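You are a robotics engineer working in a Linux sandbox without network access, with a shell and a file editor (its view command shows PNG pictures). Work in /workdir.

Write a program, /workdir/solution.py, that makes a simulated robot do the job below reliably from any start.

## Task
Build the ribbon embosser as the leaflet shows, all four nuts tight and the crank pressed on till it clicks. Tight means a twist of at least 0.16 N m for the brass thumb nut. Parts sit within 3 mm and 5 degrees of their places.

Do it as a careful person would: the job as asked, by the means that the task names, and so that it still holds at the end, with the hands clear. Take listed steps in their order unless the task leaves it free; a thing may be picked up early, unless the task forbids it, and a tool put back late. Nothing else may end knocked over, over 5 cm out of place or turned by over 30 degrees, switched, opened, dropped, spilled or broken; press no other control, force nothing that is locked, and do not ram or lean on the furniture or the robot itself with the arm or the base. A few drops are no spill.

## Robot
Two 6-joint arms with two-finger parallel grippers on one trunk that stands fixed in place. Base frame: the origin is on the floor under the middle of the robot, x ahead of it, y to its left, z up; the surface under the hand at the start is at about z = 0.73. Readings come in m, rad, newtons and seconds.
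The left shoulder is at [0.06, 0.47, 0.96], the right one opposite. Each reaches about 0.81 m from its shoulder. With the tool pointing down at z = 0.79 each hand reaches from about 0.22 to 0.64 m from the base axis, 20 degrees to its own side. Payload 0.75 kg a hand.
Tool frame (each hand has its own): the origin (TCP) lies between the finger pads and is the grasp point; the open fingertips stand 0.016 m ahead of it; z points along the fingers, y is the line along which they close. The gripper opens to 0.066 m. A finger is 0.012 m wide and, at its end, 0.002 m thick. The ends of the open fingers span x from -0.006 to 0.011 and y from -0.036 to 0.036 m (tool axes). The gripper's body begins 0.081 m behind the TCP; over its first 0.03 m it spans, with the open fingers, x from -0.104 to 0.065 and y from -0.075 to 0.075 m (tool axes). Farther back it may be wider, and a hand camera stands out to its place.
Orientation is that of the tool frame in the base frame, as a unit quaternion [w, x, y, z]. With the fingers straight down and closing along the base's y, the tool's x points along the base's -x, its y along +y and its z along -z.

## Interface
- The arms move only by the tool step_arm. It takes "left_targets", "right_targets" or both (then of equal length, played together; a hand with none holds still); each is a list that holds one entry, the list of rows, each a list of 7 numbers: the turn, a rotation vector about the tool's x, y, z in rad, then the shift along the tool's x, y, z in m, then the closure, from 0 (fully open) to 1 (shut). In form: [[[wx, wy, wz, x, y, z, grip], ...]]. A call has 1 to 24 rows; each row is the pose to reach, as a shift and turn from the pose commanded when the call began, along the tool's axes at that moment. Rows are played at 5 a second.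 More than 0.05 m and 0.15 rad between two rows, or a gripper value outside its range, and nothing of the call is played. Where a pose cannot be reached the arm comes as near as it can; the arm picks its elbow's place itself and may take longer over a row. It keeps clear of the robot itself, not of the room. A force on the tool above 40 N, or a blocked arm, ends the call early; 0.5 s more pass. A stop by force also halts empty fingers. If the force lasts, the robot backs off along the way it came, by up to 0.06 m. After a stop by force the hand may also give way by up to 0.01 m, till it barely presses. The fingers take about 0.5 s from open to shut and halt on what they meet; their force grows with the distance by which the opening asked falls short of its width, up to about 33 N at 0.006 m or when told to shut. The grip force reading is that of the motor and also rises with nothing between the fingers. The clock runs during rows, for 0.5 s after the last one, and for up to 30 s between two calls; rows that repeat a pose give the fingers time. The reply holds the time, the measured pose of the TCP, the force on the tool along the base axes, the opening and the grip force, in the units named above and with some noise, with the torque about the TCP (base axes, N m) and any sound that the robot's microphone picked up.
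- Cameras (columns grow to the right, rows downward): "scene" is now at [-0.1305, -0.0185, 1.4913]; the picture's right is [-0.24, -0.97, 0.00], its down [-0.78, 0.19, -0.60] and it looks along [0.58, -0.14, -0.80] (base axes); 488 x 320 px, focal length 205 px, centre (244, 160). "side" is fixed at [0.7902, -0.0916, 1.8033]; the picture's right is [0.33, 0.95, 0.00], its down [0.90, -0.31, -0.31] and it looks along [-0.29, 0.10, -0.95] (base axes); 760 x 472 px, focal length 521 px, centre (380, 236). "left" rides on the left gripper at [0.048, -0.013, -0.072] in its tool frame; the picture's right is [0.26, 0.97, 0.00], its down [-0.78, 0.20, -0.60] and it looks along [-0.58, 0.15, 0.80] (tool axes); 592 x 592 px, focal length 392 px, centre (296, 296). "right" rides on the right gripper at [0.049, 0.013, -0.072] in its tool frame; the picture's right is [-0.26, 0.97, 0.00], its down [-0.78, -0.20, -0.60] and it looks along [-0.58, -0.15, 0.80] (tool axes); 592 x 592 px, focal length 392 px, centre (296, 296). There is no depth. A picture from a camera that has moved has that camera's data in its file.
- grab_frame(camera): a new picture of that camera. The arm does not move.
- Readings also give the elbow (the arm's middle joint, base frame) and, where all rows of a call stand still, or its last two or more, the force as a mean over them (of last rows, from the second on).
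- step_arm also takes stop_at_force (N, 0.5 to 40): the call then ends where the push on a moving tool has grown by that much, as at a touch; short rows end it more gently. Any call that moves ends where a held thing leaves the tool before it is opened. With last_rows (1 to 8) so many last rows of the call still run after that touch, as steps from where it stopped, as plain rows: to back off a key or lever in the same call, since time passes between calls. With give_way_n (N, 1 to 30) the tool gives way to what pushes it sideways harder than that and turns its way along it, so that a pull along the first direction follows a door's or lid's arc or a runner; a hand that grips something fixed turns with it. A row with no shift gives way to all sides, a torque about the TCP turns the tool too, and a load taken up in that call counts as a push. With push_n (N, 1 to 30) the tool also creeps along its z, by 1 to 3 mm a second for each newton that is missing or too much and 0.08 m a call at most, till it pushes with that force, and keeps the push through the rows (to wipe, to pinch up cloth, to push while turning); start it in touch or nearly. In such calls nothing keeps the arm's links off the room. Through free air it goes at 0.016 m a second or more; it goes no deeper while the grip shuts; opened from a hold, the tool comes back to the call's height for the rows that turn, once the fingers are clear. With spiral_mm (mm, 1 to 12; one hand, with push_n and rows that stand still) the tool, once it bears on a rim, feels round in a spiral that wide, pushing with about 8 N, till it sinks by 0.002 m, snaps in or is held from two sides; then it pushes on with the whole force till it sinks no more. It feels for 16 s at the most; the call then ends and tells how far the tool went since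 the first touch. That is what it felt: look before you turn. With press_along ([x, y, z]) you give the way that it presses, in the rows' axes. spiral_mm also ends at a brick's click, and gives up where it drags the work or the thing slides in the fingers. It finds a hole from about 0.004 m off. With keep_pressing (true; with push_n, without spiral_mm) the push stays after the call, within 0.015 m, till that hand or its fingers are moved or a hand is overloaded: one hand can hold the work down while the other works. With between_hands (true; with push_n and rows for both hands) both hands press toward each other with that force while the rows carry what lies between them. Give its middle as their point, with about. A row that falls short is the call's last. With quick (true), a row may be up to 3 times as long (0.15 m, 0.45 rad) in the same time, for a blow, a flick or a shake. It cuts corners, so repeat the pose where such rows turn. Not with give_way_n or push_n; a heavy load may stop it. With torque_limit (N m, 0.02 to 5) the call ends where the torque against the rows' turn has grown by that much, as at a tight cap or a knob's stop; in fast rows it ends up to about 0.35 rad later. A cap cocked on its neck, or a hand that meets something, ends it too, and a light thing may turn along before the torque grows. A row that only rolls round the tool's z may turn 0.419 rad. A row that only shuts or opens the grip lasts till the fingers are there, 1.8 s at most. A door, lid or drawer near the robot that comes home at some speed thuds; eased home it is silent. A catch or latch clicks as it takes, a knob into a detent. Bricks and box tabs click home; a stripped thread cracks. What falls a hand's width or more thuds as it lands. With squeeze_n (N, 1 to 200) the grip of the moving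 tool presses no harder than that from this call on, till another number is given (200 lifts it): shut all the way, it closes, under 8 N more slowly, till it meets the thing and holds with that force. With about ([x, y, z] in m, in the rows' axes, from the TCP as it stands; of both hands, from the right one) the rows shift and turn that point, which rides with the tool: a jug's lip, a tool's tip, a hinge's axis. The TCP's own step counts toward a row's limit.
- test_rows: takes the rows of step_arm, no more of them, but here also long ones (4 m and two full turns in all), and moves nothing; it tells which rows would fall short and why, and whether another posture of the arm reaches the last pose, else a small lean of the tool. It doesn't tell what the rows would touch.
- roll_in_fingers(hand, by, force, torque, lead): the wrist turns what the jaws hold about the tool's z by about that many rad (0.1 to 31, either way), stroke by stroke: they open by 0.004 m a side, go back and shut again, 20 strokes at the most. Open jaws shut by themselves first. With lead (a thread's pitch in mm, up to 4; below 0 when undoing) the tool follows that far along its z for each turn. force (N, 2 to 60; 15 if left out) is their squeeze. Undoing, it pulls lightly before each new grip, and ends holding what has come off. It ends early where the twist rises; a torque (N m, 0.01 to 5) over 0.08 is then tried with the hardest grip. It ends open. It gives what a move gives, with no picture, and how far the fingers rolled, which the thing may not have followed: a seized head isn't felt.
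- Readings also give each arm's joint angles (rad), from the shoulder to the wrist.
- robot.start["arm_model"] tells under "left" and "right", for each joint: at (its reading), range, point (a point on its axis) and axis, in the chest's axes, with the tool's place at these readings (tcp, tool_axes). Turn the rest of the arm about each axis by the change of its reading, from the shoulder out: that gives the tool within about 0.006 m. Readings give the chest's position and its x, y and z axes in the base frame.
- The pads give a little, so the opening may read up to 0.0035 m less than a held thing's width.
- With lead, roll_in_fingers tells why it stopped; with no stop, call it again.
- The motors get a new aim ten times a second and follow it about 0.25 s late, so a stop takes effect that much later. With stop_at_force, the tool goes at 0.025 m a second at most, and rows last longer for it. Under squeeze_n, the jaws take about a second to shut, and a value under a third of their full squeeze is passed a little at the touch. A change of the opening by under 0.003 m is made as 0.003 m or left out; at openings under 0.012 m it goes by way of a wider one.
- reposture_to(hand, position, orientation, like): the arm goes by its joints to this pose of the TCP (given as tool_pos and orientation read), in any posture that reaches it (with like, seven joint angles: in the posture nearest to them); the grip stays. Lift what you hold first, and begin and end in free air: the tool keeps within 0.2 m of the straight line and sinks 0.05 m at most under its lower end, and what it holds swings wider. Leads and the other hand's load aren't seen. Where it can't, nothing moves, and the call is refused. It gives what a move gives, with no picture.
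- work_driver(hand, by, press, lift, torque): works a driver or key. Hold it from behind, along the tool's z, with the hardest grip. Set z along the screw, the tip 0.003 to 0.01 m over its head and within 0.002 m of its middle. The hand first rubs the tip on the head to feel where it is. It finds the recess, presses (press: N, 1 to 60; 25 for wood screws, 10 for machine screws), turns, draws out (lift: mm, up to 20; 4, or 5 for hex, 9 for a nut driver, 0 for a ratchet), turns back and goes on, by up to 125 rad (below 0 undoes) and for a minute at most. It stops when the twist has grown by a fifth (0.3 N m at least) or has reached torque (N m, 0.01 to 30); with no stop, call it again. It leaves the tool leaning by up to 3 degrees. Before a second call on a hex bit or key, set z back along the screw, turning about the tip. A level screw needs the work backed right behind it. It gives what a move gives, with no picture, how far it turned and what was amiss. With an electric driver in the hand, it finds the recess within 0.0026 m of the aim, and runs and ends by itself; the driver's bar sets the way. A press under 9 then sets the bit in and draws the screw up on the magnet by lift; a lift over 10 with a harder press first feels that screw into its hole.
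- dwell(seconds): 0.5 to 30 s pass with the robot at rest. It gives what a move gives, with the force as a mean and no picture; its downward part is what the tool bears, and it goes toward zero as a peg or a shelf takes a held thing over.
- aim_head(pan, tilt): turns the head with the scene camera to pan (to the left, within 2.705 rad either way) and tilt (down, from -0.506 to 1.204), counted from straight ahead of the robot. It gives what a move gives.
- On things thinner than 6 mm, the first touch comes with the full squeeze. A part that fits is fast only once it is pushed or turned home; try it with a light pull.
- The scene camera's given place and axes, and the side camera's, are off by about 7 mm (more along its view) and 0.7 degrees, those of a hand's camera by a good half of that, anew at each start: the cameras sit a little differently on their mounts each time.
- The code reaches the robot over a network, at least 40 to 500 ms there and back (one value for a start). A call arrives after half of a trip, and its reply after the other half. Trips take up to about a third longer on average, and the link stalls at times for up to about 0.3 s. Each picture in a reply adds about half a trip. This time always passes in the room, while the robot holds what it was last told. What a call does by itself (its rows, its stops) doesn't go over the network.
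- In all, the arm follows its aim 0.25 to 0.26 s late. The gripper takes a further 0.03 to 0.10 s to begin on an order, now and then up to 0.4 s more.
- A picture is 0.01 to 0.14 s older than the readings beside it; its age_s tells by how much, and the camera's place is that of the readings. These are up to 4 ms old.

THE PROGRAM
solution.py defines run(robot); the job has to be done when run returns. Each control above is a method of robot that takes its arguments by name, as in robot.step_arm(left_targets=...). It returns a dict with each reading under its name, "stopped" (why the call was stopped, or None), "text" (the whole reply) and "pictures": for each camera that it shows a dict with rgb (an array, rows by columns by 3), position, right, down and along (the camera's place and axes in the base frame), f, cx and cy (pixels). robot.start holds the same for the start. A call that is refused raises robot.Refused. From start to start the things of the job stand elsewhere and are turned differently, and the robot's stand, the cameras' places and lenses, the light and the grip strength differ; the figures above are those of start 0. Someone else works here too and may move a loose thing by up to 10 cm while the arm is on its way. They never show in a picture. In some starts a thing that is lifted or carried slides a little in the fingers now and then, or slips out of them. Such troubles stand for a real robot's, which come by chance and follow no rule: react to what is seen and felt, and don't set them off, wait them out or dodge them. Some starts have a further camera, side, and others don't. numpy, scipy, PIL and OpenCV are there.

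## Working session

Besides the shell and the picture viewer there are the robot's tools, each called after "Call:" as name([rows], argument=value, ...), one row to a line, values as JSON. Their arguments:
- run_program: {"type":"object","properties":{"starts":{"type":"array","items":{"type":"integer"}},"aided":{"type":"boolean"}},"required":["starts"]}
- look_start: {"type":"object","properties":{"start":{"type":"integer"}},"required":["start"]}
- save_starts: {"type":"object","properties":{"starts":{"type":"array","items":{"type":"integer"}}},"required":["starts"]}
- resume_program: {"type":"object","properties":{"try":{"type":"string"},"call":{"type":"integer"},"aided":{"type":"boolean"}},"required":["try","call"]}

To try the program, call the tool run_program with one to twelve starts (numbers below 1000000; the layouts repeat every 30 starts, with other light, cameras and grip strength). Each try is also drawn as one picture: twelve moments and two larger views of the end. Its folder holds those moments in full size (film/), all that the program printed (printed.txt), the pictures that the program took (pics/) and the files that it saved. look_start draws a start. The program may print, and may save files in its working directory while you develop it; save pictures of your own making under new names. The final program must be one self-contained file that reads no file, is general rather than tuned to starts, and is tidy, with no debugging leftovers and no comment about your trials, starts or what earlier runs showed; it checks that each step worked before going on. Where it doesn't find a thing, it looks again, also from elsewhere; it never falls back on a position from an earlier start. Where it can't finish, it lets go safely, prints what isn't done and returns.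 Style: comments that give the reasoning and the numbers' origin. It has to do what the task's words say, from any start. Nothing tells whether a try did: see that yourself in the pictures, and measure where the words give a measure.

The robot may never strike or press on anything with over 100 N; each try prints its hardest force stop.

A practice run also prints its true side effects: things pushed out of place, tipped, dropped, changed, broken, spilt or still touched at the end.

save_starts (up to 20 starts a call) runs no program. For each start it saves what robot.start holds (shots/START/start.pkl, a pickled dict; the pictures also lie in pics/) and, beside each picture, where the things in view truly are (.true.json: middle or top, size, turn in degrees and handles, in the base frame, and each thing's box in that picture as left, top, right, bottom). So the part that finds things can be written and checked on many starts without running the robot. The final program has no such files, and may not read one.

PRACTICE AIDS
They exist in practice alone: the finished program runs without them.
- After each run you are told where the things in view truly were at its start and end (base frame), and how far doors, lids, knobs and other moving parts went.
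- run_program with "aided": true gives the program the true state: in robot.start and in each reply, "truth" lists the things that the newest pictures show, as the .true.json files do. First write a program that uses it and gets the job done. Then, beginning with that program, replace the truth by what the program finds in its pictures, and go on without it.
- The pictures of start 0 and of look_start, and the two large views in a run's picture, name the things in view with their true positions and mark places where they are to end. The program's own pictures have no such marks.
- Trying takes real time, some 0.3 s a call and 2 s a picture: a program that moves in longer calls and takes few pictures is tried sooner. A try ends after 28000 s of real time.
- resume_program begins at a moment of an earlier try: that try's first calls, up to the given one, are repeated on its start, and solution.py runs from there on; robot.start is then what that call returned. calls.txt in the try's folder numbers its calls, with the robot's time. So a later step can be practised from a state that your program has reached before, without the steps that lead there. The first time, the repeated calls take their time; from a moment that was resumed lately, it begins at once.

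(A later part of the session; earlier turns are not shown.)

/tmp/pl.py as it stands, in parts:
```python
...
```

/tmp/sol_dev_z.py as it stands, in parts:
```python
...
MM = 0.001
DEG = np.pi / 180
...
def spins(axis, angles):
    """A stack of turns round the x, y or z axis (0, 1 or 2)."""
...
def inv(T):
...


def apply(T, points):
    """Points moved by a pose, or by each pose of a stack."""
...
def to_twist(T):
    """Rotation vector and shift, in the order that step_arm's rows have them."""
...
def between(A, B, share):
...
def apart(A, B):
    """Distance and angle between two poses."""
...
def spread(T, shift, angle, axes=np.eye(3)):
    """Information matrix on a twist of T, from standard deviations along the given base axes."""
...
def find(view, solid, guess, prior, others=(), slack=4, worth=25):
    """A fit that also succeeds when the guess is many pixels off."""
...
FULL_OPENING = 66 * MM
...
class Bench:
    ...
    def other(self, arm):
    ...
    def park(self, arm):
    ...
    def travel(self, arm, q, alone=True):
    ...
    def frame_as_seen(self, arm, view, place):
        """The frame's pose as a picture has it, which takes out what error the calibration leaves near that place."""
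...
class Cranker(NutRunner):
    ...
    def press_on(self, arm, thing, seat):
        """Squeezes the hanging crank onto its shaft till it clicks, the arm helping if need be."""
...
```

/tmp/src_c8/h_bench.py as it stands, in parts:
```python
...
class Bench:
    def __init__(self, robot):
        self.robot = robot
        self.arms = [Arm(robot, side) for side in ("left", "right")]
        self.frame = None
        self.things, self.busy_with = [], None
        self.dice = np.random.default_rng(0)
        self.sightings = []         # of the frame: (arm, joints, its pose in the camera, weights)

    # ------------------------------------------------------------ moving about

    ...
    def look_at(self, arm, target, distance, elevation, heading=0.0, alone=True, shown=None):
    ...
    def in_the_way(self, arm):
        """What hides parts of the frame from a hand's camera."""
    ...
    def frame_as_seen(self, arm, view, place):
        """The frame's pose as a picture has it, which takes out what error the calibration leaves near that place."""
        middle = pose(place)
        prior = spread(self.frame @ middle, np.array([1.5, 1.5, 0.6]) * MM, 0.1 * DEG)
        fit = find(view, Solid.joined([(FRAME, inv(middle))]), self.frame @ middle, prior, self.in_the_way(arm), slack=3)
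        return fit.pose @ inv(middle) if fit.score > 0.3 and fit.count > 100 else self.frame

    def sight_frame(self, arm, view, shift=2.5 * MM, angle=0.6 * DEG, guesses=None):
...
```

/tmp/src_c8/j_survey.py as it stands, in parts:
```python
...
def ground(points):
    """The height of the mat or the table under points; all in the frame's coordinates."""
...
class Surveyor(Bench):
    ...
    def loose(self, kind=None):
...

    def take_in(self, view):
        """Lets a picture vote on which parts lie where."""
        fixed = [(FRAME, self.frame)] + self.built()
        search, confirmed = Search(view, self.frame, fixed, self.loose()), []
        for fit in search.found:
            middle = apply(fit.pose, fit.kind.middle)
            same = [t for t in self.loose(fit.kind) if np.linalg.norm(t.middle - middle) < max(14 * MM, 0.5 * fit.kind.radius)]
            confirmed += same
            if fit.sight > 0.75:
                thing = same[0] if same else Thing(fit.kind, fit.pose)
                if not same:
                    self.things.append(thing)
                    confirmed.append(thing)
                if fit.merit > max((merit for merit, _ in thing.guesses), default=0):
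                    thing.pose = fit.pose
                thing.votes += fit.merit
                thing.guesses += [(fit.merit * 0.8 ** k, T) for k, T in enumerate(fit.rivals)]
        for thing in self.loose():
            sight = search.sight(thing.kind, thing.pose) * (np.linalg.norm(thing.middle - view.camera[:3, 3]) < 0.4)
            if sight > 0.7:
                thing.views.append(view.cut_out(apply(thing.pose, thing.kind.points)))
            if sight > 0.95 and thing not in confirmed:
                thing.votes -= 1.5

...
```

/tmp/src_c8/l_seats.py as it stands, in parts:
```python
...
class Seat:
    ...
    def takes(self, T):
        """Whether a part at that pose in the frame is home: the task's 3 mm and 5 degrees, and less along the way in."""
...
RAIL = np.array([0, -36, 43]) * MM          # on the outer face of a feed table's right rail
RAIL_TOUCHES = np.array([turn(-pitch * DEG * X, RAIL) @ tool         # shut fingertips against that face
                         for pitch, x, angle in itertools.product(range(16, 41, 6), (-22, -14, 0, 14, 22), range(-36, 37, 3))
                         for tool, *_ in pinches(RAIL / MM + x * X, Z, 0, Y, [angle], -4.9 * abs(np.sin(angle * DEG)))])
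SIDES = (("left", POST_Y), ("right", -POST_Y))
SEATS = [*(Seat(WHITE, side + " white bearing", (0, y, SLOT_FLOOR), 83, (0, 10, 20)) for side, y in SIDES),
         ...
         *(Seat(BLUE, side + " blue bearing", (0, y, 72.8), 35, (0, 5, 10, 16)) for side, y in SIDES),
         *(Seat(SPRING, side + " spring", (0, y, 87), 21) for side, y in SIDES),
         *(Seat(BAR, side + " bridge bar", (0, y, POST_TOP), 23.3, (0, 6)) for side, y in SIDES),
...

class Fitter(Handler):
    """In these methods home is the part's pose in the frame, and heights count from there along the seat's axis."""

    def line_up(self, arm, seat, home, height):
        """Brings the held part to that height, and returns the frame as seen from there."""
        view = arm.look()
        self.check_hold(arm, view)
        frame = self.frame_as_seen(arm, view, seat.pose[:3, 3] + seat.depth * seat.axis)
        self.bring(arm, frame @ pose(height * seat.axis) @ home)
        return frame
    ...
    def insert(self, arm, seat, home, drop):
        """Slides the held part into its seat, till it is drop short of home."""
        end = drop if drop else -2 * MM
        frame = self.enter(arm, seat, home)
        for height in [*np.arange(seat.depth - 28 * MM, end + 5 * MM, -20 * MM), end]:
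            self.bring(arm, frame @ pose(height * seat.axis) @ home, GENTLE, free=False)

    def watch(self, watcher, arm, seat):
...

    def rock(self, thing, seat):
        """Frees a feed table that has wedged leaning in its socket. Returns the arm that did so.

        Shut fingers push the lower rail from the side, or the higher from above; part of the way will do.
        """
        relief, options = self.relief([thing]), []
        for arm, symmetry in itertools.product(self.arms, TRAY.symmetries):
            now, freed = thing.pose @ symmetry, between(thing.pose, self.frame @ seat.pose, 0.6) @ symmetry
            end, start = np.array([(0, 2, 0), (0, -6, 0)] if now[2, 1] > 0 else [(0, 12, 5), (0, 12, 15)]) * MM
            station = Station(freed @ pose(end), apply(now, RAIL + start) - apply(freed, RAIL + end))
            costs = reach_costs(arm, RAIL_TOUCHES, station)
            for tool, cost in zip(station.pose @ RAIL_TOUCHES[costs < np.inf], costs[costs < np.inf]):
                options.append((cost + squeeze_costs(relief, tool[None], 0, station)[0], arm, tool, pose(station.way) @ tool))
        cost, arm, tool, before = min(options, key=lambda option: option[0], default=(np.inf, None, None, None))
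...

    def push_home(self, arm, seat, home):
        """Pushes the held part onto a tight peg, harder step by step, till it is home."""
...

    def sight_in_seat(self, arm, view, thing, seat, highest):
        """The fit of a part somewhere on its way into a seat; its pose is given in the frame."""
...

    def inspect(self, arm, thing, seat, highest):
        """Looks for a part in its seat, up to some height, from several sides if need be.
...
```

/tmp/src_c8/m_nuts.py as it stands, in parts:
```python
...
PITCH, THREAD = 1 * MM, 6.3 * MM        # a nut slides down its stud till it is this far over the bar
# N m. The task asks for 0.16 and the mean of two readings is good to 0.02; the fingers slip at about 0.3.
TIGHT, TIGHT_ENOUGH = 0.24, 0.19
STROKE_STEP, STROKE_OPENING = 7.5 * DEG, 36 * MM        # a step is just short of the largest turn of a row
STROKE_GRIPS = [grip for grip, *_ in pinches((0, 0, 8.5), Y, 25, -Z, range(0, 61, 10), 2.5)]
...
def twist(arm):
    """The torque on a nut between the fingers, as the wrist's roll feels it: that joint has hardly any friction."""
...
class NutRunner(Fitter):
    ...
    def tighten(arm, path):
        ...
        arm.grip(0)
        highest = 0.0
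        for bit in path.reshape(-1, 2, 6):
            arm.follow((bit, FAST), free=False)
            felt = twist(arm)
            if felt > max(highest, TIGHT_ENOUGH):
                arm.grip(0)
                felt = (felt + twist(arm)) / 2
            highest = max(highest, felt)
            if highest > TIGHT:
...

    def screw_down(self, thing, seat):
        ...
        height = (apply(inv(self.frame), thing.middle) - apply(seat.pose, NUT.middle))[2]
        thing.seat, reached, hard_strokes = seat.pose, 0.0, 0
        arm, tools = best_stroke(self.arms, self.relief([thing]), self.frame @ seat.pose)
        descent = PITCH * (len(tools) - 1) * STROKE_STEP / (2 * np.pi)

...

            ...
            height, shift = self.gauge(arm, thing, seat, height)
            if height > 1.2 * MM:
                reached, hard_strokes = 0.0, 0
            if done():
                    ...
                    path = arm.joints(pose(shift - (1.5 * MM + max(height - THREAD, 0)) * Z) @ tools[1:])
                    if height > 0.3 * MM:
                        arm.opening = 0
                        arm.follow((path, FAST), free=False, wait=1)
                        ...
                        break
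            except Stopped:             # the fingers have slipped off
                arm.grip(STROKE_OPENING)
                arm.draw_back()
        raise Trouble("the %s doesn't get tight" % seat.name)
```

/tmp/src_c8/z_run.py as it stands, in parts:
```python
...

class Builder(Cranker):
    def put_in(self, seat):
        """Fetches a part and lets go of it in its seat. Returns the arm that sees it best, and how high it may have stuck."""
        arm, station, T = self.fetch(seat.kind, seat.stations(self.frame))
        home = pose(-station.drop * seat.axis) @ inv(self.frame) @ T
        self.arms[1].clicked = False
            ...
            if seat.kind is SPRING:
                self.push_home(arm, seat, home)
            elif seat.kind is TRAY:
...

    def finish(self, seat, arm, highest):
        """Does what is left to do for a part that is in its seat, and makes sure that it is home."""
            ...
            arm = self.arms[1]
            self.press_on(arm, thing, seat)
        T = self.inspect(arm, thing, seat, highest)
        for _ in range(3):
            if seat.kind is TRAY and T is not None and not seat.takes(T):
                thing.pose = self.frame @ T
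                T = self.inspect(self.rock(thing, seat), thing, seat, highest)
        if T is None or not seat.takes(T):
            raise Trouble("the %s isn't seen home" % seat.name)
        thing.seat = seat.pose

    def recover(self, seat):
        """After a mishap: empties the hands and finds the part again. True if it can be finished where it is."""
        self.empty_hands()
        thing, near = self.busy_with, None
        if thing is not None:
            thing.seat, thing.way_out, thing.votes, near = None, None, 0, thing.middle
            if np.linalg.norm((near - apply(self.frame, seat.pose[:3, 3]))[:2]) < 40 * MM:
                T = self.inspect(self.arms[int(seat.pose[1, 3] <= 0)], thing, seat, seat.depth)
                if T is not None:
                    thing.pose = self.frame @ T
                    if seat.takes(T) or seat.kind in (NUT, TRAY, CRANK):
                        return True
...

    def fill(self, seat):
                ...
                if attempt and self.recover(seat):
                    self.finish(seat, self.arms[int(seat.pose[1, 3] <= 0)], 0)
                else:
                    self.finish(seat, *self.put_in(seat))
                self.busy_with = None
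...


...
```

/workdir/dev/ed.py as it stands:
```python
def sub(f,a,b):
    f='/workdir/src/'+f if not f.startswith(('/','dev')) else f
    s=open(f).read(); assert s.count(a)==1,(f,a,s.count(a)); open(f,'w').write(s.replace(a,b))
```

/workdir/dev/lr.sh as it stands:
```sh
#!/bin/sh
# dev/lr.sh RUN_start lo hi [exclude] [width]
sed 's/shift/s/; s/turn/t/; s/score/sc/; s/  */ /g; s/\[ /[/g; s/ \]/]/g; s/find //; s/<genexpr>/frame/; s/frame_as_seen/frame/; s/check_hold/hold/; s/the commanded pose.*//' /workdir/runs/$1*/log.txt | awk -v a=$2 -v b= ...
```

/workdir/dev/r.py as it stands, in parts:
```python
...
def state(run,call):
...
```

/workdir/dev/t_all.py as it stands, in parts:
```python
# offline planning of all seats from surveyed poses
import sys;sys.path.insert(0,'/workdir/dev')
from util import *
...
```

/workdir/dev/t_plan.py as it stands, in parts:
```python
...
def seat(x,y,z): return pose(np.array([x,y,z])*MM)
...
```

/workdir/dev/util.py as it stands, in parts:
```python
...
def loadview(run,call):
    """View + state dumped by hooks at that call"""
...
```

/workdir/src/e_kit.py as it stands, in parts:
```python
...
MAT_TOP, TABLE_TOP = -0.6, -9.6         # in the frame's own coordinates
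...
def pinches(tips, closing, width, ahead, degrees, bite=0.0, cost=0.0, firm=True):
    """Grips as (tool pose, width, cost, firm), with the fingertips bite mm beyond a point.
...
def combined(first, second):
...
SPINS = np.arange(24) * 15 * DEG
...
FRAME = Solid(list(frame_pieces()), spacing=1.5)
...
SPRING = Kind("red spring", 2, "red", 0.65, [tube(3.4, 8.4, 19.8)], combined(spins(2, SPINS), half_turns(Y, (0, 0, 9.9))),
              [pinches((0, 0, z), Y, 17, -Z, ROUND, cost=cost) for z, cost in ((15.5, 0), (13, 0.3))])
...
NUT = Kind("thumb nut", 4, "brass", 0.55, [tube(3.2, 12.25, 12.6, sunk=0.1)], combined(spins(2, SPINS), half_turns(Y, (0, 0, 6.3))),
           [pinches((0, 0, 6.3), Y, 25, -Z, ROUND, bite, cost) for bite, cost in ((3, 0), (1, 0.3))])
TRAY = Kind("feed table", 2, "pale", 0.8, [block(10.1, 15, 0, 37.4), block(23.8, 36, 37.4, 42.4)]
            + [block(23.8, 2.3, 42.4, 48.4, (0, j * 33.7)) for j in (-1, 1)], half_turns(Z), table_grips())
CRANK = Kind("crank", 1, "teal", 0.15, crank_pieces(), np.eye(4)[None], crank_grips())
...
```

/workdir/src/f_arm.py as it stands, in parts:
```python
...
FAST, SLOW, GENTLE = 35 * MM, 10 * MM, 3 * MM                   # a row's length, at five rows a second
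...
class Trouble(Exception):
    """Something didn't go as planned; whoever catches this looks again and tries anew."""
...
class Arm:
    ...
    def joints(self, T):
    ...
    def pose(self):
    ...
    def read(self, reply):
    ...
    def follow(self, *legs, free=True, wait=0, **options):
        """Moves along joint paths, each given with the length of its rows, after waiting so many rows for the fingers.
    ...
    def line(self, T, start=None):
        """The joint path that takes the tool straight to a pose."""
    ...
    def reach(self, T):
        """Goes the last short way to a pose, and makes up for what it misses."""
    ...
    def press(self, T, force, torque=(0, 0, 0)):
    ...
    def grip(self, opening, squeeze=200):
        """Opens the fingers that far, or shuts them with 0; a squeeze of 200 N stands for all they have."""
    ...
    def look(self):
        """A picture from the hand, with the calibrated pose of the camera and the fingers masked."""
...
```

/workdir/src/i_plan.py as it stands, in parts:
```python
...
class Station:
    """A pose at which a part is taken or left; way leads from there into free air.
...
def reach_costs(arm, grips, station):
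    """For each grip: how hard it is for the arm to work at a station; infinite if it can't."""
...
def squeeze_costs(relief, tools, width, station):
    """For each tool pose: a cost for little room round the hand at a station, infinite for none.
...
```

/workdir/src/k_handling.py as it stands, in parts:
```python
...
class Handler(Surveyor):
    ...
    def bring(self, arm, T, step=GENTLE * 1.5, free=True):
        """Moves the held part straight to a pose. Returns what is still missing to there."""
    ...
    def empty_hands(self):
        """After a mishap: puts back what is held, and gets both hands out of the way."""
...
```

```bash
cd /workdir; cat > /tmp/e1.py <<'EOF'
import sys;sys.path.insert(0,'/workdir/dev')
from ed import sub
# ---- nuts
sub('m_nuts.py','''# N m. The task asks for 0.16 and the mean of two readings is good to 0.02; the fingers slip at about 0.3.
TIGHT, TIGHT_ENOUGH = 0.24, 0.19
''','''# N m. The task asks for 0.16 and the mean of two readings is good to 0.02. The nut has eight
# corners, which take more than 0.27 to force the hardest grip apart.
TIGHT, TIGHT_ENOUGH, FORCING = 0.24, 0.19, 0.27
GAUGE_ERROR = 1.4 * MM                  # a nut that is down may seem to stand this high
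''')
sub('m_nuts.py','''        highest = 0.0
        for bit in path.reshape(-1, 2, 6):
            arm.follow((bit, FAST), free=False)
            felt = twist(arm)
            if felt > max(highest, TIGHT_ENOUGH):
                arm.grip(0)
                felt = (felt + twist(arm)) / 2
''','''        highest, narrowest = 0.0, arm.width
        for bit in path.reshape(-1, 2, 6):
            arm.follow((bit, FAST), free=False)
            felt, narrowest = twist(arm), min(narrowest, arm.width)
            if arm.width > narrowest + 0.9 * MM:
                felt = FORCING
            elif felt > max(highest, TIGHT_ENOUGH):
                arm.grip(0)
                felt = (felt + twist(arm)) / 2
''')
sub('m_nuts.py','''        thing.seat, reached, hard_strokes = seat.pose, 0.0, 0
''','''        thing.seat, reached, hard_strokes, slipped = seat.pose, 0.0, 0, False
''')
sub('m_nuts.py','''            if height > 1.2 * MM:
''','''            if height > 1.5 * GAUGE_ERROR:
''')
sub('m_nuts.py','''                    if height > 0.3 * MM:
''','''                    if height - descent > GAUGE_ERROR and not slipped:
''')
sub('m_nuts.py','''            except Stopped:             # the fingers have slipped off
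''','''            except Stopped:
                slipped = True
''')
# ---- mat
sub('h_bench.py','''        self.sightings = []         # of the frame: (arm, joints, its pose in the camera, weights)
''','''        self.sightings = []         # of the frame: (arm, joints, its pose in the camera, weights)
        self.frame_in_doubt = False
''')
sub('h_bench.py','''        return fit.pose @ inv(middle) if fit.score > 0.3 and fit.count > 100 else self.frame
''','''        seen = fit.score > 0.3 and fit.count > 100
        self.frame_in_doubt |= not seen or apart(fit.pose, self.frame @ middle)[0] > 2.5 * MM
        return fit.pose @ inv(middle) if seen else self.frame
''')
sub('j_survey.py','''    def take_in(self, view):
''','''    def follow_mat(self, arm, view=None):
        """The mat slides under a hard push, with all that is on it; the frame shows how far it has."""
        view = view or self.look_at(arm, apply(self.frame, 0.08 * Z), 0.27, 60 * DEG)
        prior = spread(self.frame, np.array([6, 6, 0.3]) * MM, np.array([0.05, 0.05, 1.5]) * DEG)
        fit = find(view, FRAME, self.frame, prior, self.in_the_way(arm), worth=200)
        self.frame_in_doubt = fit.score < 0.36 or fit.count < 120
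        distance, angle = apart(self.frame, fit.pose)
        if not self.frame_in_doubt and distance + 0.07 * angle > 2 * MM:        # more than the calibration's error
            for thing in self.loose():
                if ground(apply(inv(self.frame), thing.middle)) > TABLE_TOP * MM:
                    thing.pose = fit.pose @ inv(self.frame) @ thing.pose
            self.frame = fit.pose

    def take_in(self, view):
''')
# ---- insert
sub('l_seats.py','''        for height in [*np.arange(seat.depth - 28 * MM, end + 5 * MM, -20 * MM), end]:
            self.bring(arm, frame @ pose(height * seat.axis) @ home, GENTLE, free=False)
''','''        axis = frame[:3, :3] @ seat.axis
        for height in [*np.arange(seat.depth - 14 * MM, end + 5 * MM, -18 * MM), end]:
            before = arm.pose
            short = -self.bring(arm, frame @ pose(height * seat.axis) @ home, GENTLE, free=False) @ axis
            if short > 7 * MM and (before - arm.pose)[:3, 3] @ axis < 2 * MM:
                raise Trouble("the %s sticks on its way in" % seat.name)
''')
EOF
python3 /tmp/e1.py; export OMP_NUM_THREADS=1; python3 dev/insstat.py 031 white,black,blue,brass | cut -c1-170 | head -80
```

```text
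300 79 white lower l50 F0 2p -1 -1 -2 2 H.79(-0.0 -0.6 0.1)0°
300 121 white lower l50 F0 1 -0 2 2 8 H.74(0.0 0.4 0.1)0°
300 149 black plain l12 F3 -1 3 3 2 H.70(0.3 -0.3 -0.4)0°
300 177 black middle l30 F0 2p 3 4 6 H.80(-0.2 -0.3 -0.1)0°
300 221 black middle l30 F8 1p 1 1 2 H.72(0.7 0.3 0.1)1°
300 251 brass patter l25 F0 -2 -2 2 H.63(0.3 -0.0 0.1)1°
300 276 blue upper l30 F10 2p 0 H.62(0.1 -0.4 2.7)0° H.59(0.4 -0.4 0.6)0°
300 318 blue upper l30 F10 4pp 2 H.67(0.6 0.1 0.6)1°
302 74 white lower l20 F20 2p 1 1 2 H.74(0.3 0.6 0.5)1°
302 115 white lower l50 F0 1 1 0 -1 2 H.70(-0.3 -0.6 0.1)1°
302 141 black plain l12 F3 -3 1 1 1 H.77(-0.2 -0.8 -0.6)0°
302 167 black middle l20 F8 -2 -5 -1 -2 H.86(-0.2 0.9 -0.0)0°
302 206 black middle l10 F0 1 5 -0 6 H.75(-0.4 -0.7 0.0)1°
302 230 brass patter l12 F3 -0 0 1 H.68(-1.5 -1.0 0.9)2°
302 253 blue upper l20 F5 1 1 H.61(-0.3 -0.2 0.1)0°
302 290 blue upper l10 F5 -4 2 H.70(-0.6 -0.3 0.1)1°
305 73 white lower l50 F0 2pp 2 2 -1 2 H.57(0.4 -0.6 0.3)0°
305 100 white lower l10 F20 3pp 3 2 -1 H.71(-0.4 0.2 0.5)0°
305 131 black plain l12 F0 3p 3 1 2 5 H.66(-0.7 -0.4 0.1)0°
305 160 black middle l0 F0 2pp -1 0 4 H.57(0.1 -0.9 -0.6)2°
305 201 black middle l0 F0 -2 4 4 4 H.69(0.5 0.2 0.2)0°
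305 226 brass patter l7 F0 2p 2 5 H.63(-0.7 -1.3 1.9)1°
305 253 blue upper l10 F5 2pp 3 H.61(0.5 -0.8 -0.5)1°
305 278 blue upper l41 F10 1p 2 H.61(-0.2 -0.6 0.7)0°
306 74 white lower l50 F0 1p 1 -2 -0 1 H.74(0.2 -0.5 0.5)1°
306 116 white lower l50 F0 -0 0 1 0 2 H.64(-1.1 0.7 0.7)1°
306 145 black plain l13 F0 3p 3 3 1 9 H.67(-0.7 1.7 -0.6)1°
306 174 black middle l0 F8 2p 1 2 1 H.63(-0.4 0.5 -0.1)1°
306 214 black middle l0 F0 2pp 3 4 4 H.67(-0.1 0.7 0.0)1°
306 241 brass patter l13 F0 -1 -0 1 H.70(0.1 -0.5 0.1)1°
306 266 blue upper l0 F5 2pp 3 H.65(-0.5 -0.1 -0.1)1°
306 292 blue upper l10 F5 5pp -0 2pp 1 H.53(0.2 0.0 0.4)1°
313 77 white lower l40 F10 4p 4 9 6 3 H.71(-3.7 -0.1 3.7)2° H.90(-0.2 0.1 0.2)0°
313 107 white lower l20 F20 3p 4 5 5 H.72(-1.2 -0.2 3.0)1° H.73(0.1 -0.3 0.3)0°
313 135 black plain l12 F3 -0 0 -1 2 H.80(0.3 -0.6 -0.0)0°
313 177 black middle l40 F0 2p 2 5 8 H.82(0.8 -0.2 0.4)1°
313 220 black middle l20 F0 1 1 1 2 H.69(-2.4 -0.6 7.8)1° H.83(0.3 0.1 0.4)0°
313 246 brass patter l24 F3 4p 4 5 H.76(0.2 -0.7 -0.3)0°
313 271 blue upper l40 F10 -4 -4 H.78(-0.0 -0.5 0.2)0°
313 312 blue upper l20 F5 2p 2 H.67(-0.1 -0.0 0.3)0°
317 73 white lower l40 F0 5pp -4 2p 2 2 0 2 H.60(1.2 0.1 -0.2)0°
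317 108 white lower l50 F0 3pp 2 1 7 3 H.77(-0.4 0.3 0.6)0°
317 139 black plain l13 F3 -3 -3 -4 4 H.83(-0.3 -0.5 -0.2)0°
317 165 black middle l30 F8 4pp -2 4pp -2 5pp -5 4pp -2 3p 3 1 0 H.77(-0.3 -0.0 2.3)0° H.76(-1.6 0.9 2.4)0° H.79(-0.3 0.3 0.4)1°
317 249 black middle l30 F0 3pp -1 -1 4 H.69(0.1 0.5 2.2)1° H.70(0.4 0.2 0.8)0°
317 280 brass patter l25 F0 1p 1 6 H.71(-0.3 -0.9 0.0)1°
317 305 blue upper l31 F10 4pp 3 3pp 4 H.69(-1.1 -0.4 3.1)0° H.79(-0.5 -0.8 0.4)1°
317 342 blue upper l20 F5 1p 2 H.63(0.2 -0.5 0.2)1°
320 113 white lower l40 F0 -0 -2 -1 2 2 H.79(0.3 -0.6 0.4)1°
320 139 white lower l40 F0 1p 1 1 1 2 H.76(-1.2 0.5 1.3)1°
320 166 black plain l12 F3 -1 -0 -4 0 H.83(-0.6 0.6 -0.2)0°
320 194 black middle l40 F0 5pp -4 -1 -0 -0 2 H.75(0.8 -0.1 0.6)1°
320 247 black middle l10 F0 0 0 0 2 H.72(0.7 -0.3 -0.4)1°
320 274 brass patter l13 F0 -4 -4 2 H.69(-0.8 0.7 0.4)2°
320 299 blue upper l30 F10 4pp 2 H.79(-0.1 -0.5 0.1)0°
320 325 blue upper l10 F5 1 1 H.64(-0.1 -0.2 0.5)1°
322 70 white lower l20 F20 3pp 2 2 2 H.75(-0.1 0.2 0.2)0°
322 114 white lower l50 F0 2p 1 0 2 3 H.77(-0.2 0.4 0.1)0°
322 143 black plain l12 F3 3p 0 2 -1 H.83(0.1 1.5 0.1)0°
322 171 black middle l20 F8 2p 2 2 2 H.65(-0.1 0.8 0.2)1°
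322 198 black middle l40 F0 -1 -1 -1 2 H.88(0.8 -0.3 0.1)0°
322 270 brass patter l8 F0 -0 -1 2 H.64(0.6 1.2 1.3)2°
322 291 blue upper l20 F5 1 2 H.67(0.5 0.6 0.5)1°
322 327 blue upper l40 F5 -1 1 H.61(-1.0 0.3 2.9)0° H.75(0.4 0.4 0.6)0°
326 74 white lower l40 F0 0 1 1 -0 1 H.66(0.3 -0.5 0.4)1°
326 101 white lower l40 F0 4p 6 11 8 15 H.68(0.2 -0.7 0.3)0°
326 130 black plain l12 F0 4p 4 3 3 4 H.82(-0.4 0.8 0.0)0°
326 157 black middle l11 F0 1 0 2 2 H.71(0.3 -0.3 -0.1)0°
326 195 black middle l0 F0 -4 1 1 2 H.55(-0.3 -0.2 0.1)2°
326 221 brass patter l8 F0 2p -1 2 H.76(-1.0 0.5 1.3)2°
326 248 blue upper l10 F5 1 1 H.72(-0.3 -0.3 0.4)1°
326 271 blue upper l10 F5 1 1 H.53(-0.2 0.1 -0.2)1°
327 91 white lower l50 F0 -1 -0 0 -0 2 H.71(0.2 -0.1 0.0)1°
327 136 white lower l50 F0 -0 1 0 1 2 H.61(0.2 0.5 0.4)1°
327 180 black plain l13 F0 2p 2 1 2 2 H.78(1.2 0.4 0.1)0°
327 211 black middle l20 F8 1 0 0 0 H.62(0.6 -0.5 0.3)0°
327 235 black middle l20 F0 2p -0 0 2 H.74(-1.4 0.2 2.7)1° H.77(0.2 0.4 0.4)0°
327 329 brass patter l37 X X
327 345 blue upper l20 F0 2p 4 3 H.79(0.5 0.6 0.8)0°
327 385 blue upper l10 F0 -0 2 3 H.71(-0.1 0.1 -0.2)1°
```

```bash
cd /workdir; cat > /tmp/e2.py <<'EOF'
import sys;sys.path.insert(0,'/workdir/dev')
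from ed import sub
s=open('/workdir/src/l_seats.py').read()
a=s.index('    def rock(self');b=s.index('    def sight_in_seat')
new='''    def poise(self, thing, touches, stations, opening):
        """Brings empty fingers before the easiest of some pushes on a thing. Returns the arm and its pose at the push's end.

        touches are tool poses on the thing, and the stations are where it is to be pushed to.
        """
        relief, options = self.relief([thing]), []
        for arm, station in itertools.product(self.arms, stations):
            costs = reach_costs(arm, touches, station)
            for tool, cost in zip(station.pose @ touches[costs < np.inf], costs[costs < np.inf]):
                options.append((cost + squeeze_costs(relief, tool[None], opening, station)[0], arm, tool, station.way))
        cost, arm, tool, way = min(options, key=lambda option: option[0], default=(np.inf, None, None, None))
        if not np.isfinite(cost):
            raise Trouble("neither hand gets at the %s" % thing.kind.name)
        self.park(self.other(arm))
        arm.opening = opening
        self.travel(arm, arm.joints(pose(way) @ tool))
        arm.reach(pose(way) @ tool)
        return arm, tool

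    def rock(self, thing, seat):
        """Frees a feed table that has wedged leaning in its socket. Returns the arm that did so.

        Shut fingers push the lower rail from the side, or the higher from above; part of the way will do.
        """
        stations = []
        for symmetry in TRAY.symmetries:
            now, freed = thing.pose @ symmetry, between(thing.pose, self.frame @ seat.pose, 0.6) @ symmetry
            end, start = np.array([(0, 2, 0), (0, -6, 0)] if now[2, 1] > 0 else [(0, 12, 5), (0, 12, 15)]) * MM
            stations.append(Station(freed @ pose(end), apply(now, RAIL + start) - apply(freed, RAIL + end)))
        arm, tool = self.poise(thing, RAIL_TOUCHES, stations, 0)
        before = arm.pose
        arm.follow((arm.line(tool), GENTLE), free=False)
        arm.follow((arm.line(before, tool), SLOW))
        return arm

    def start_on_peg(self, arm, seat, home, drop):
        """Pushes the held spring far enough onto its tight peg to stay there; leaning fingers get no farther between the posts."""
        self.line_up(arm, seat, home, seat.depth + 6 * MM)
        frame = self.line_up(arm, seat, home, seat.depth)
        axis, goal = frame[:3, :3] @ seat.axis, frame @ home @ inv(arm.held[1])
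        self.bring(arm, frame @ pose((PEG - 2 * MM) * seat.axis) @ home, GENTLE, free=False)
        if bear_down(arm, goal, axis, (3, 6, 9, 12), drop) > PEG - 2.5 * MM:
            raise Trouble("the %s doesn't find its peg" % seat.name)

    def tamp(self, thing, seat, firmly=False):
        """Pushes a spring home with a fingertip on either side of its bore. Returns the arm that did so."""
        arm, tool = self.poise(thing, SPRING_TOUCHES, [Station(self.frame @ seat.pose, (PEG + 8 * MM) * Z)], 8 * MM)
        frame = self.frame_as_seen(arm, arm.look(), seat.pose[:3, 3] + seat.depth * Z)
        tool, axis = frame @ inv(self.frame) @ tool, frame[:3, 2]
        arm.reach(pose(PEG * axis) @ tool)
        with contextlib.suppress(Stopped):      # friction adds to the force read, which may then pass the robot's limit
            arm.follow((arm.line(tool), GENTLE), free=False)
            bear_down(arm, tool, axis, (9, 14, 18, 22), -4 * MM if firmly else -0.5 * MM)
        arm.follow((arm.line(pose((PEG + 8 * MM) * axis) @ tool), SLOW), free=False)
        arm.opening = FULL_OPENING
        return arm

'''
s=s[:a]+new+s[b:]
open('/workdir/src/l_seats.py','w').write(s)
sub('l_seats.py','''SIDES = (("left"''','''PEG = 12 * MM               # a spring meets its peg this far from home
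SPRING_TOUCHES = combined(spins(2, SPINS), np.array([       # the fingertips' lower corners on a spring's top, abreast of its axis
    tool for lean in range(0, 51, 10) for tool, *_ in pinches(
        (-4.9 * min(lean / 20, 1) * np.cos(lean * DEG), 0, 19.8 + 4.9 * np.sin(lean * DEG)), Y, 0, -Z, [lean])]))
SIDES = (("left"''')
sub('l_seats.py','''(0, y, 87), 21)''','''(0, y, 87), 21, (6,))''')
sub('l_seats.py','''class Fitter(Handler):
''','''def bear_down(arm, tool, axis, forces, enough):
    """Pushes the hand against an axis towards a pose, harder step by step, till it is low enough. Returns its height then."""
    def height():
        return (arm.pose - tool)[:3, 3] @ axis

    for force in forces:
        if height() > enough:
            arm.press(pose(height() * axis) @ tool, -force * axis)
    reached = height()
    arm.press(arm.pose, 0 * axis)
    return reached


class Fitter(Handler):
''')
sub('z_run.py','self.push_home(arm, seat, home)','self.start_on_peg(arm, seat, home, station.drop)')
EOF
python3 /tmp/e2.py; dev/lr.sh 031_start300 374 416 "zzz" 200 | head -70
```

```text
374 frame sc 0.45 n 1098 s [0.28 -0.22 -0.09] t [-0.01 -0.01 0.02]
374 HOME? 0.81 n 114 [0.21 -0.1 0.11] [0.12 0.19 -0.01]
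374 DONE left spring t 870
374 SAVED job 374
374 PLAN red spring [-200.01 -194.84 8.42] right grip 5 goal 0
378 refit sc 0.82 n 130 s [-0.06 0.38 0.67] t [-0.02 -0.09 0.62]
380 refit sc 0.82 n 133 s [-0.14 0.13 0.11] t [0.01 -0.02 0.]
383 grip width 15.6 force 26.3 miss [0.39 0.13 -0.24] lean 30
385 hold sc 0.81 n 97 s [0.31 -0.43 0.89] t [-0.01 0.02 0.]
385 hold sc 0.81 n 97 s [0.35 -0.43 1.12] t [-0.04 0.15 0.09]
387 FETCHED goal 0 drop 0.0 q [0.83 0.9 0.94 -0.51 0.97 -2.15]
388 hold sc 0.81 n 97 s [-0.1 -0.1 0.65] t [0.05 0.07 0.]
388 hold sc 0.83 n 97 s [-0.14 -0.1 0.75] t [0.3 0.32 0.06]
388 frame sc 0.37 n 865 s [0.05 -0.18 0.07] t [-0.04 -0.01 -0.03]
390 hold sc 0.82 n 97 s [0.01 0.01 0.03] t [0.03 0.05 0.]
390 hold sc 0.82 n 97 s [-0. 0.04 -0.06] t [0.18 0.28 0.03]
390 frame sc 0.33 n 870 s [0.19 -0.32 0.01] t [-0.05 -0.01 -0.04]
392 bring [0.3 -61.85 97.83] miss [-0.1 -0.48 -1.83] [2.1 1.3 3.7]
393 press [0. -0. -4.] tip [-1.44 -62.03 106.95] w 15.6 [6.4 7.1 6.3] [-0.08 0.2 -0.21]
394 press [0. -0. -8.] tip [-2.23 -62.36 105.51] w 15.6 [2. 2.8 12.] [-0.05 0.14 -0.12]
395 press [0. -0. -11.] tip [-1.92 -62.28 104.51] w 15.6 [5.2 5.6 16.] [-0.11 0.03 -0.16]
396 press [0. -0. -14.] tip [-1.67 -62.18 104.18] w 15.6 [-6.7 -10. 18.1] [0.35 -0.4 0.19]
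397 press [0.1 -0. -17.] tip [-1.65 -62.18 103.9] w 15.6 [-0.2 -0.7 23.2] [0.32 -0.08 0.02]
398 press [0.1 -0. -20.] tip [-1.55 -62.29 103.8] w 15.6 [-0.6 -2.7 24.7] [0.53 -0.28 0.22]
399 press [0.1 -0. -23.] tip [-1.48 -62.31 103.64] w 15.6 [13.6 15.4 31.1] [0.16 0.1 -0.22]
400 TROUBLE the right arm: stopped in row 4 (right hand): the force on the tool passed its limit at 40 N (the readings are from after the stop); 
401 bring [3.06 -59.15 135.52] miss [-4.53 -2.83 -13.54] [2.1 1.7 -7.2]
402 grip width 15.6 force 26.2 miss [-10.67 2.83 10.09] lean 31
416 SURVEY 19 [('thumb n', -159, -268, 4, 10), ('thumb n', -203, -278, 4, 11), ('red spr', -194, -193, 12, 6)]
416 PLAN red spring [-194.34 -193.19 11.99] right grip 5 goal 0
```

```bash
cd /workdir; cat > /tmp/e3.py <<'EOF'
import sys;sys.path.insert(0,'/workdir/dev')
from ed import sub
sub('l_seats.py','''        arm.opening = FULL_OPENING
        return arm
''','''        return arm
''')
sub('z_run.py','''            self.press_on(arm, thing, seat)
        T = self.inspect(arm, thing, seat, highest)
        for _ in range(3):
            if seat.kind is TRAY and T is not None and not seat.takes(T):
                thing.pose = self.frame @ T
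                T = self.inspect(self.rock(thing, seat), thing, seat, highest)
''','''            self.press_on(arm, thing, seat)
        if seat.kind is SPRING:
            arm = self.tamp(thing, seat)
        T = self.inspect(arm, thing, seat, highest)
        for _ in range(3):
            if seat.kind in (TRAY, SPRING) and T is not None and not seat.takes(T):
                thing.pose = self.frame @ T
                arm = self.rock(thing, seat) if seat.kind is TRAY else self.tamp(thing, seat, firmly=True)
                T = self.inspect(arm, thing, seat, highest)
''')
sub('z_run.py','''        self.empty_hands()
        thing, near = self.busy_with, None
''','''        self.empty_hands()
        arm, thing, near = self.nearer_arm(seat), self.busy_with, None
        self.follow_mat(arm)
''')
sub('z_run.py','''self.inspect(self.arms[int(seat.pose[1, 3] <= 0)], thing, seat, seat.depth)''','''self.inspect(arm, thing, seat, seat.depth)''')
sub('z_run.py','''seat.kind in (NUT, TRAY, CRANK):''','''seat.kind in (SPRING, NUT, TRAY, CRANK):''')
sub('z_run.py','''                    self.finish(seat, self.arms[int(seat.pose[1, 3] <= 0)], 0)
                else:
''','''                    self.finish(seat, self.nearer_arm(seat), seat.depth / 2)
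                else:
                    if self.frame_in_doubt:
                        self.follow_mat(min(self.arms, key=self.is_parked))
''')
sub('z_run.py','''class Builder(Cranker):
''','''class Builder(Cranker):
    def nearer_arm(self, seat):
        return self.arms[int(seat.pose[1, 3] <= 0)]

''')
EOF
python3 /tmp/e3.py
cat > dev/t_mat.py <<'EOF'
import sys;sys.path.insert(0,'/workdir/dev')
from pl import *
from util import *
run=sys.argv[1];lo,hi=map(int,sys.argv[2:4]);d=glob.glob('/workdir/runs/%s*'%run)[0]
for f in sorted(glob.glob(d+'/view*.pkl'))[::int(sys.argv[4]) if len(sys.argv)>4 else 1]:
    c=int(f[-8:-4])
    if not lo<=c<=hi: continue
    v=loadview(d,c);b=state(run,c);a=b.arms[v.d['side']=='right'];F=b.frame
    prior = spread(F, np.array([6, 6, 0.3]) * MM, np.array([0.05, 0.05, 1.5]) * DEG)
    fit = find(v, FRAME, F, prior, b.in_the_way(a), worth=200)
    print(c,a.side,'dist %.2f'%np.linalg.norm(v.camera[:3,3]-F[:3,3]-[0,0,.08]),'sc %.2f n %d'%(fit.score,fit.count),(to_twist(inv(F)@fit.pose)*[57,57,57,1e3,1e3,1e3])[2:].round(1))
EOF
export OMP_NUM_THREADS=1; grep -n "TROUBLE\|DONE" runs/031_start320*/log.txt | tail -22 | cut -c1-150; python3 dev/t_mat.py 031_start320 500 2000 3
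```

```text
260:380 DONE left spring t 818
277:410 TROUBLE the red spring sits too far askew in the fingers
303:448 DONE right spring t 974
322:471 DONE left bridge bar t 1015
341:494 DONE right bridge bar t 1058
396:581 DONE far left nut t 1342
451:663 DONE near left nut t 1600
501:738 DONE far right nut t 1828
542:809 TROUBLE the right arm: stopped in row 24 (right hand): the held thing left the tool; the commanded pose is now the measured one
547:818 TROUBLE the right arm: stopped in row 15 (right hand): the held thing left the tool; the commanded pose is now the measured one
555:834 DONE near right nut t 2089
641:895 TROUBLE the far feed table doesn't go in
730:969 TROUBLE the right arm: stopped in row 5 (right hand): the force on the tool passed its limit at 40 N (the readings are from after the stop); t
732:972 TROUBLE the right arm: stopped in row 3 (right hand): the force on the tool passed its limit at 40 N (the readings are from after the stop); t
734:973 TROUBLE the right arm: stopped in row 3 (right hand): the force on the tool passed its limit at 40 N (the readings are from after the stop); t
735:973 TROUBLE the far feed table can't be fitted
738:974 TROUBLE the right arm: stopped in row 3 (right hand): the force on the tool passed its limit at 40 N (the readings are from after the stop); t
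747:987 TROUBLE the right arm: stopped in row 24 (right hand): the force on the tool passed its limit at 40 N (the readings are from after the stop); 
757:1010 TROUBLE the right arm: stopped in row 5 (right hand): the held thing left the tool; the commanded pose is now the measured one
776:1047 TROUBLE the right arm: stopped in row 9 (right hand): the held thing left the tool; the commanded pose is now the measured one
871:1125 TROUBLE the near feed table doesn't go in
873:1126 TROUBLE the near feed table can't be fitted
501 left dist 0.14 sc 0.46 n 219 [-0.3 -0.5 -3.1  0.1]
512 left dist 0.18 sc 0.46 n 775 [-0.4 -0.2 -0.4  0.2]
563 left dist 0.11 sc 0.60 n 84 [0.3 0.9 1.2 0.2]
586 right dist 0.31 sc 0.00 n 0 [0. 0. 0. 0.]
596 right dist 0.15 sc 0.40 n 390 [ 0.1  1.   0.3 -0.1]
644 left dist 0.14 sc 0.71 n 196 [-0.2  0.1  1.1  0.4]
668 right dist 0.22 sc 0.00 n 0 [0. 0. 0. 0.]
678 right dist 0.16 sc 0.50 n 592 [-0.2  0.1  0.1  0.2]
723 right dist 0.17 sc 0.59 n 560 [-0.6  0.8  0.1  0.5]
743 right dist 0.12 sc 0.48 n 236 [-1.2  0.3 -0.6  0.1]
752 right dist 0.16 sc 0.43 n 650 [-0.6 -0.1 -0.5  0.1]
804 right dist 0.15 sc 0.46 n 514 [-0.4 -0.4 -0.2  0. ]
833 right dist 0.15 sc 0.44 n 535 [-0.1 -2.9 -2.8  0. ]
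843 right dist 0.32 sc 0.00 n 0 [0. 0. 0. 0.]
851 left dist 0.21 sc 0.47 n 713 [-0.5 -2.9 -3.9 -0. ]
860 left dist 0.21 sc 0.48 n 687 [-0.4 -3.  -3.9  0. ]
869 left dist 0.21 sc 0.47 n 694 [-0.4 -3.  -3.7  0. ]
878 left dist 0.20 sc 0.47 n 705 [-0.5 -3.  -3.7 -0. ]
887 left dist 0.20 sc 0.45 n 700 [-0.4 -3.1 -3.7 -0. ]
909 right dist 0.31 sc 0.00 n 0 [0. 0. 0. 0.]
918 right dist 0.31 sc 0.00 n 0 [0. 0. 0. 0.]
924 left dist 0.21 sc 0.47 n 701 [-0.5 -2.8 -3.6 -0.1]
933 left dist 0.21 sc 0.46 n 702 [-0.5 -2.9 -3.6 -0. ]
942 left dist 0.21 sc 0.47 n 707 [-0.4 -2.9 -3.6 -0.1]
951 left dist 0.20 sc 0.47 n 708 [-0.4 -2.6 -3.6 -0.1]
960 left dist 0.20 sc 0.46 n 711 [-0.5 -2.6 -3.5 -0. ]
978 right dist 0.33 sc 0.00 n 0 [0. 0. 0. 0.]
998 right dist 0.35 sc 0.00 n 0 [0. 0. 0. 0.]
1004 right dist 0.35 sc 0.00 n 0 [0. 0. 0. 0.]
1018 right dist 0.51 sc 0.00 n 0 [0. 0. 0. 0.]
1024 right dist 0.35 sc 0.00 n 0 [0. 0. 0. 0.]
1039 right dist 0.09 sc 0.00 n 0 [0. 0. 0. 0.]
1053 right dist 0.54 sc 0.00 n 0 [0. 0. 0. 0.]
1060 right dist 0.17 sc 0.47 n 1067 [-1.  -7.  -6.2 -0.2]
1067 left dist 0.28 sc 0.54 n 621 [-0.9 -6.8 -6.  -0.2]
1078 left dist 0.14 sc 0.53 n 451 [-0.8 -8.4 -6.9 -0.4]
1083 right dist 0.16 sc 0.46 n 1040 [-1.  -7.2 -6.4 -0.1]
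1092 right dist 0.16 sc 0.48 n 1060 [-1.1 -7.4 -6.3 -0. ]
1101 right dist 0.16 sc 0.48 n 1051 [-1.  -7.  -6.4  0.1]
1110 right dist 0.16 sc 0.46 n 1083 [-1.  -7.  -6.4 -0. ]
1119 right dist 0.16 sc 0.47 n 1069 [-1.  -7.5 -6.3 -0. ]
```

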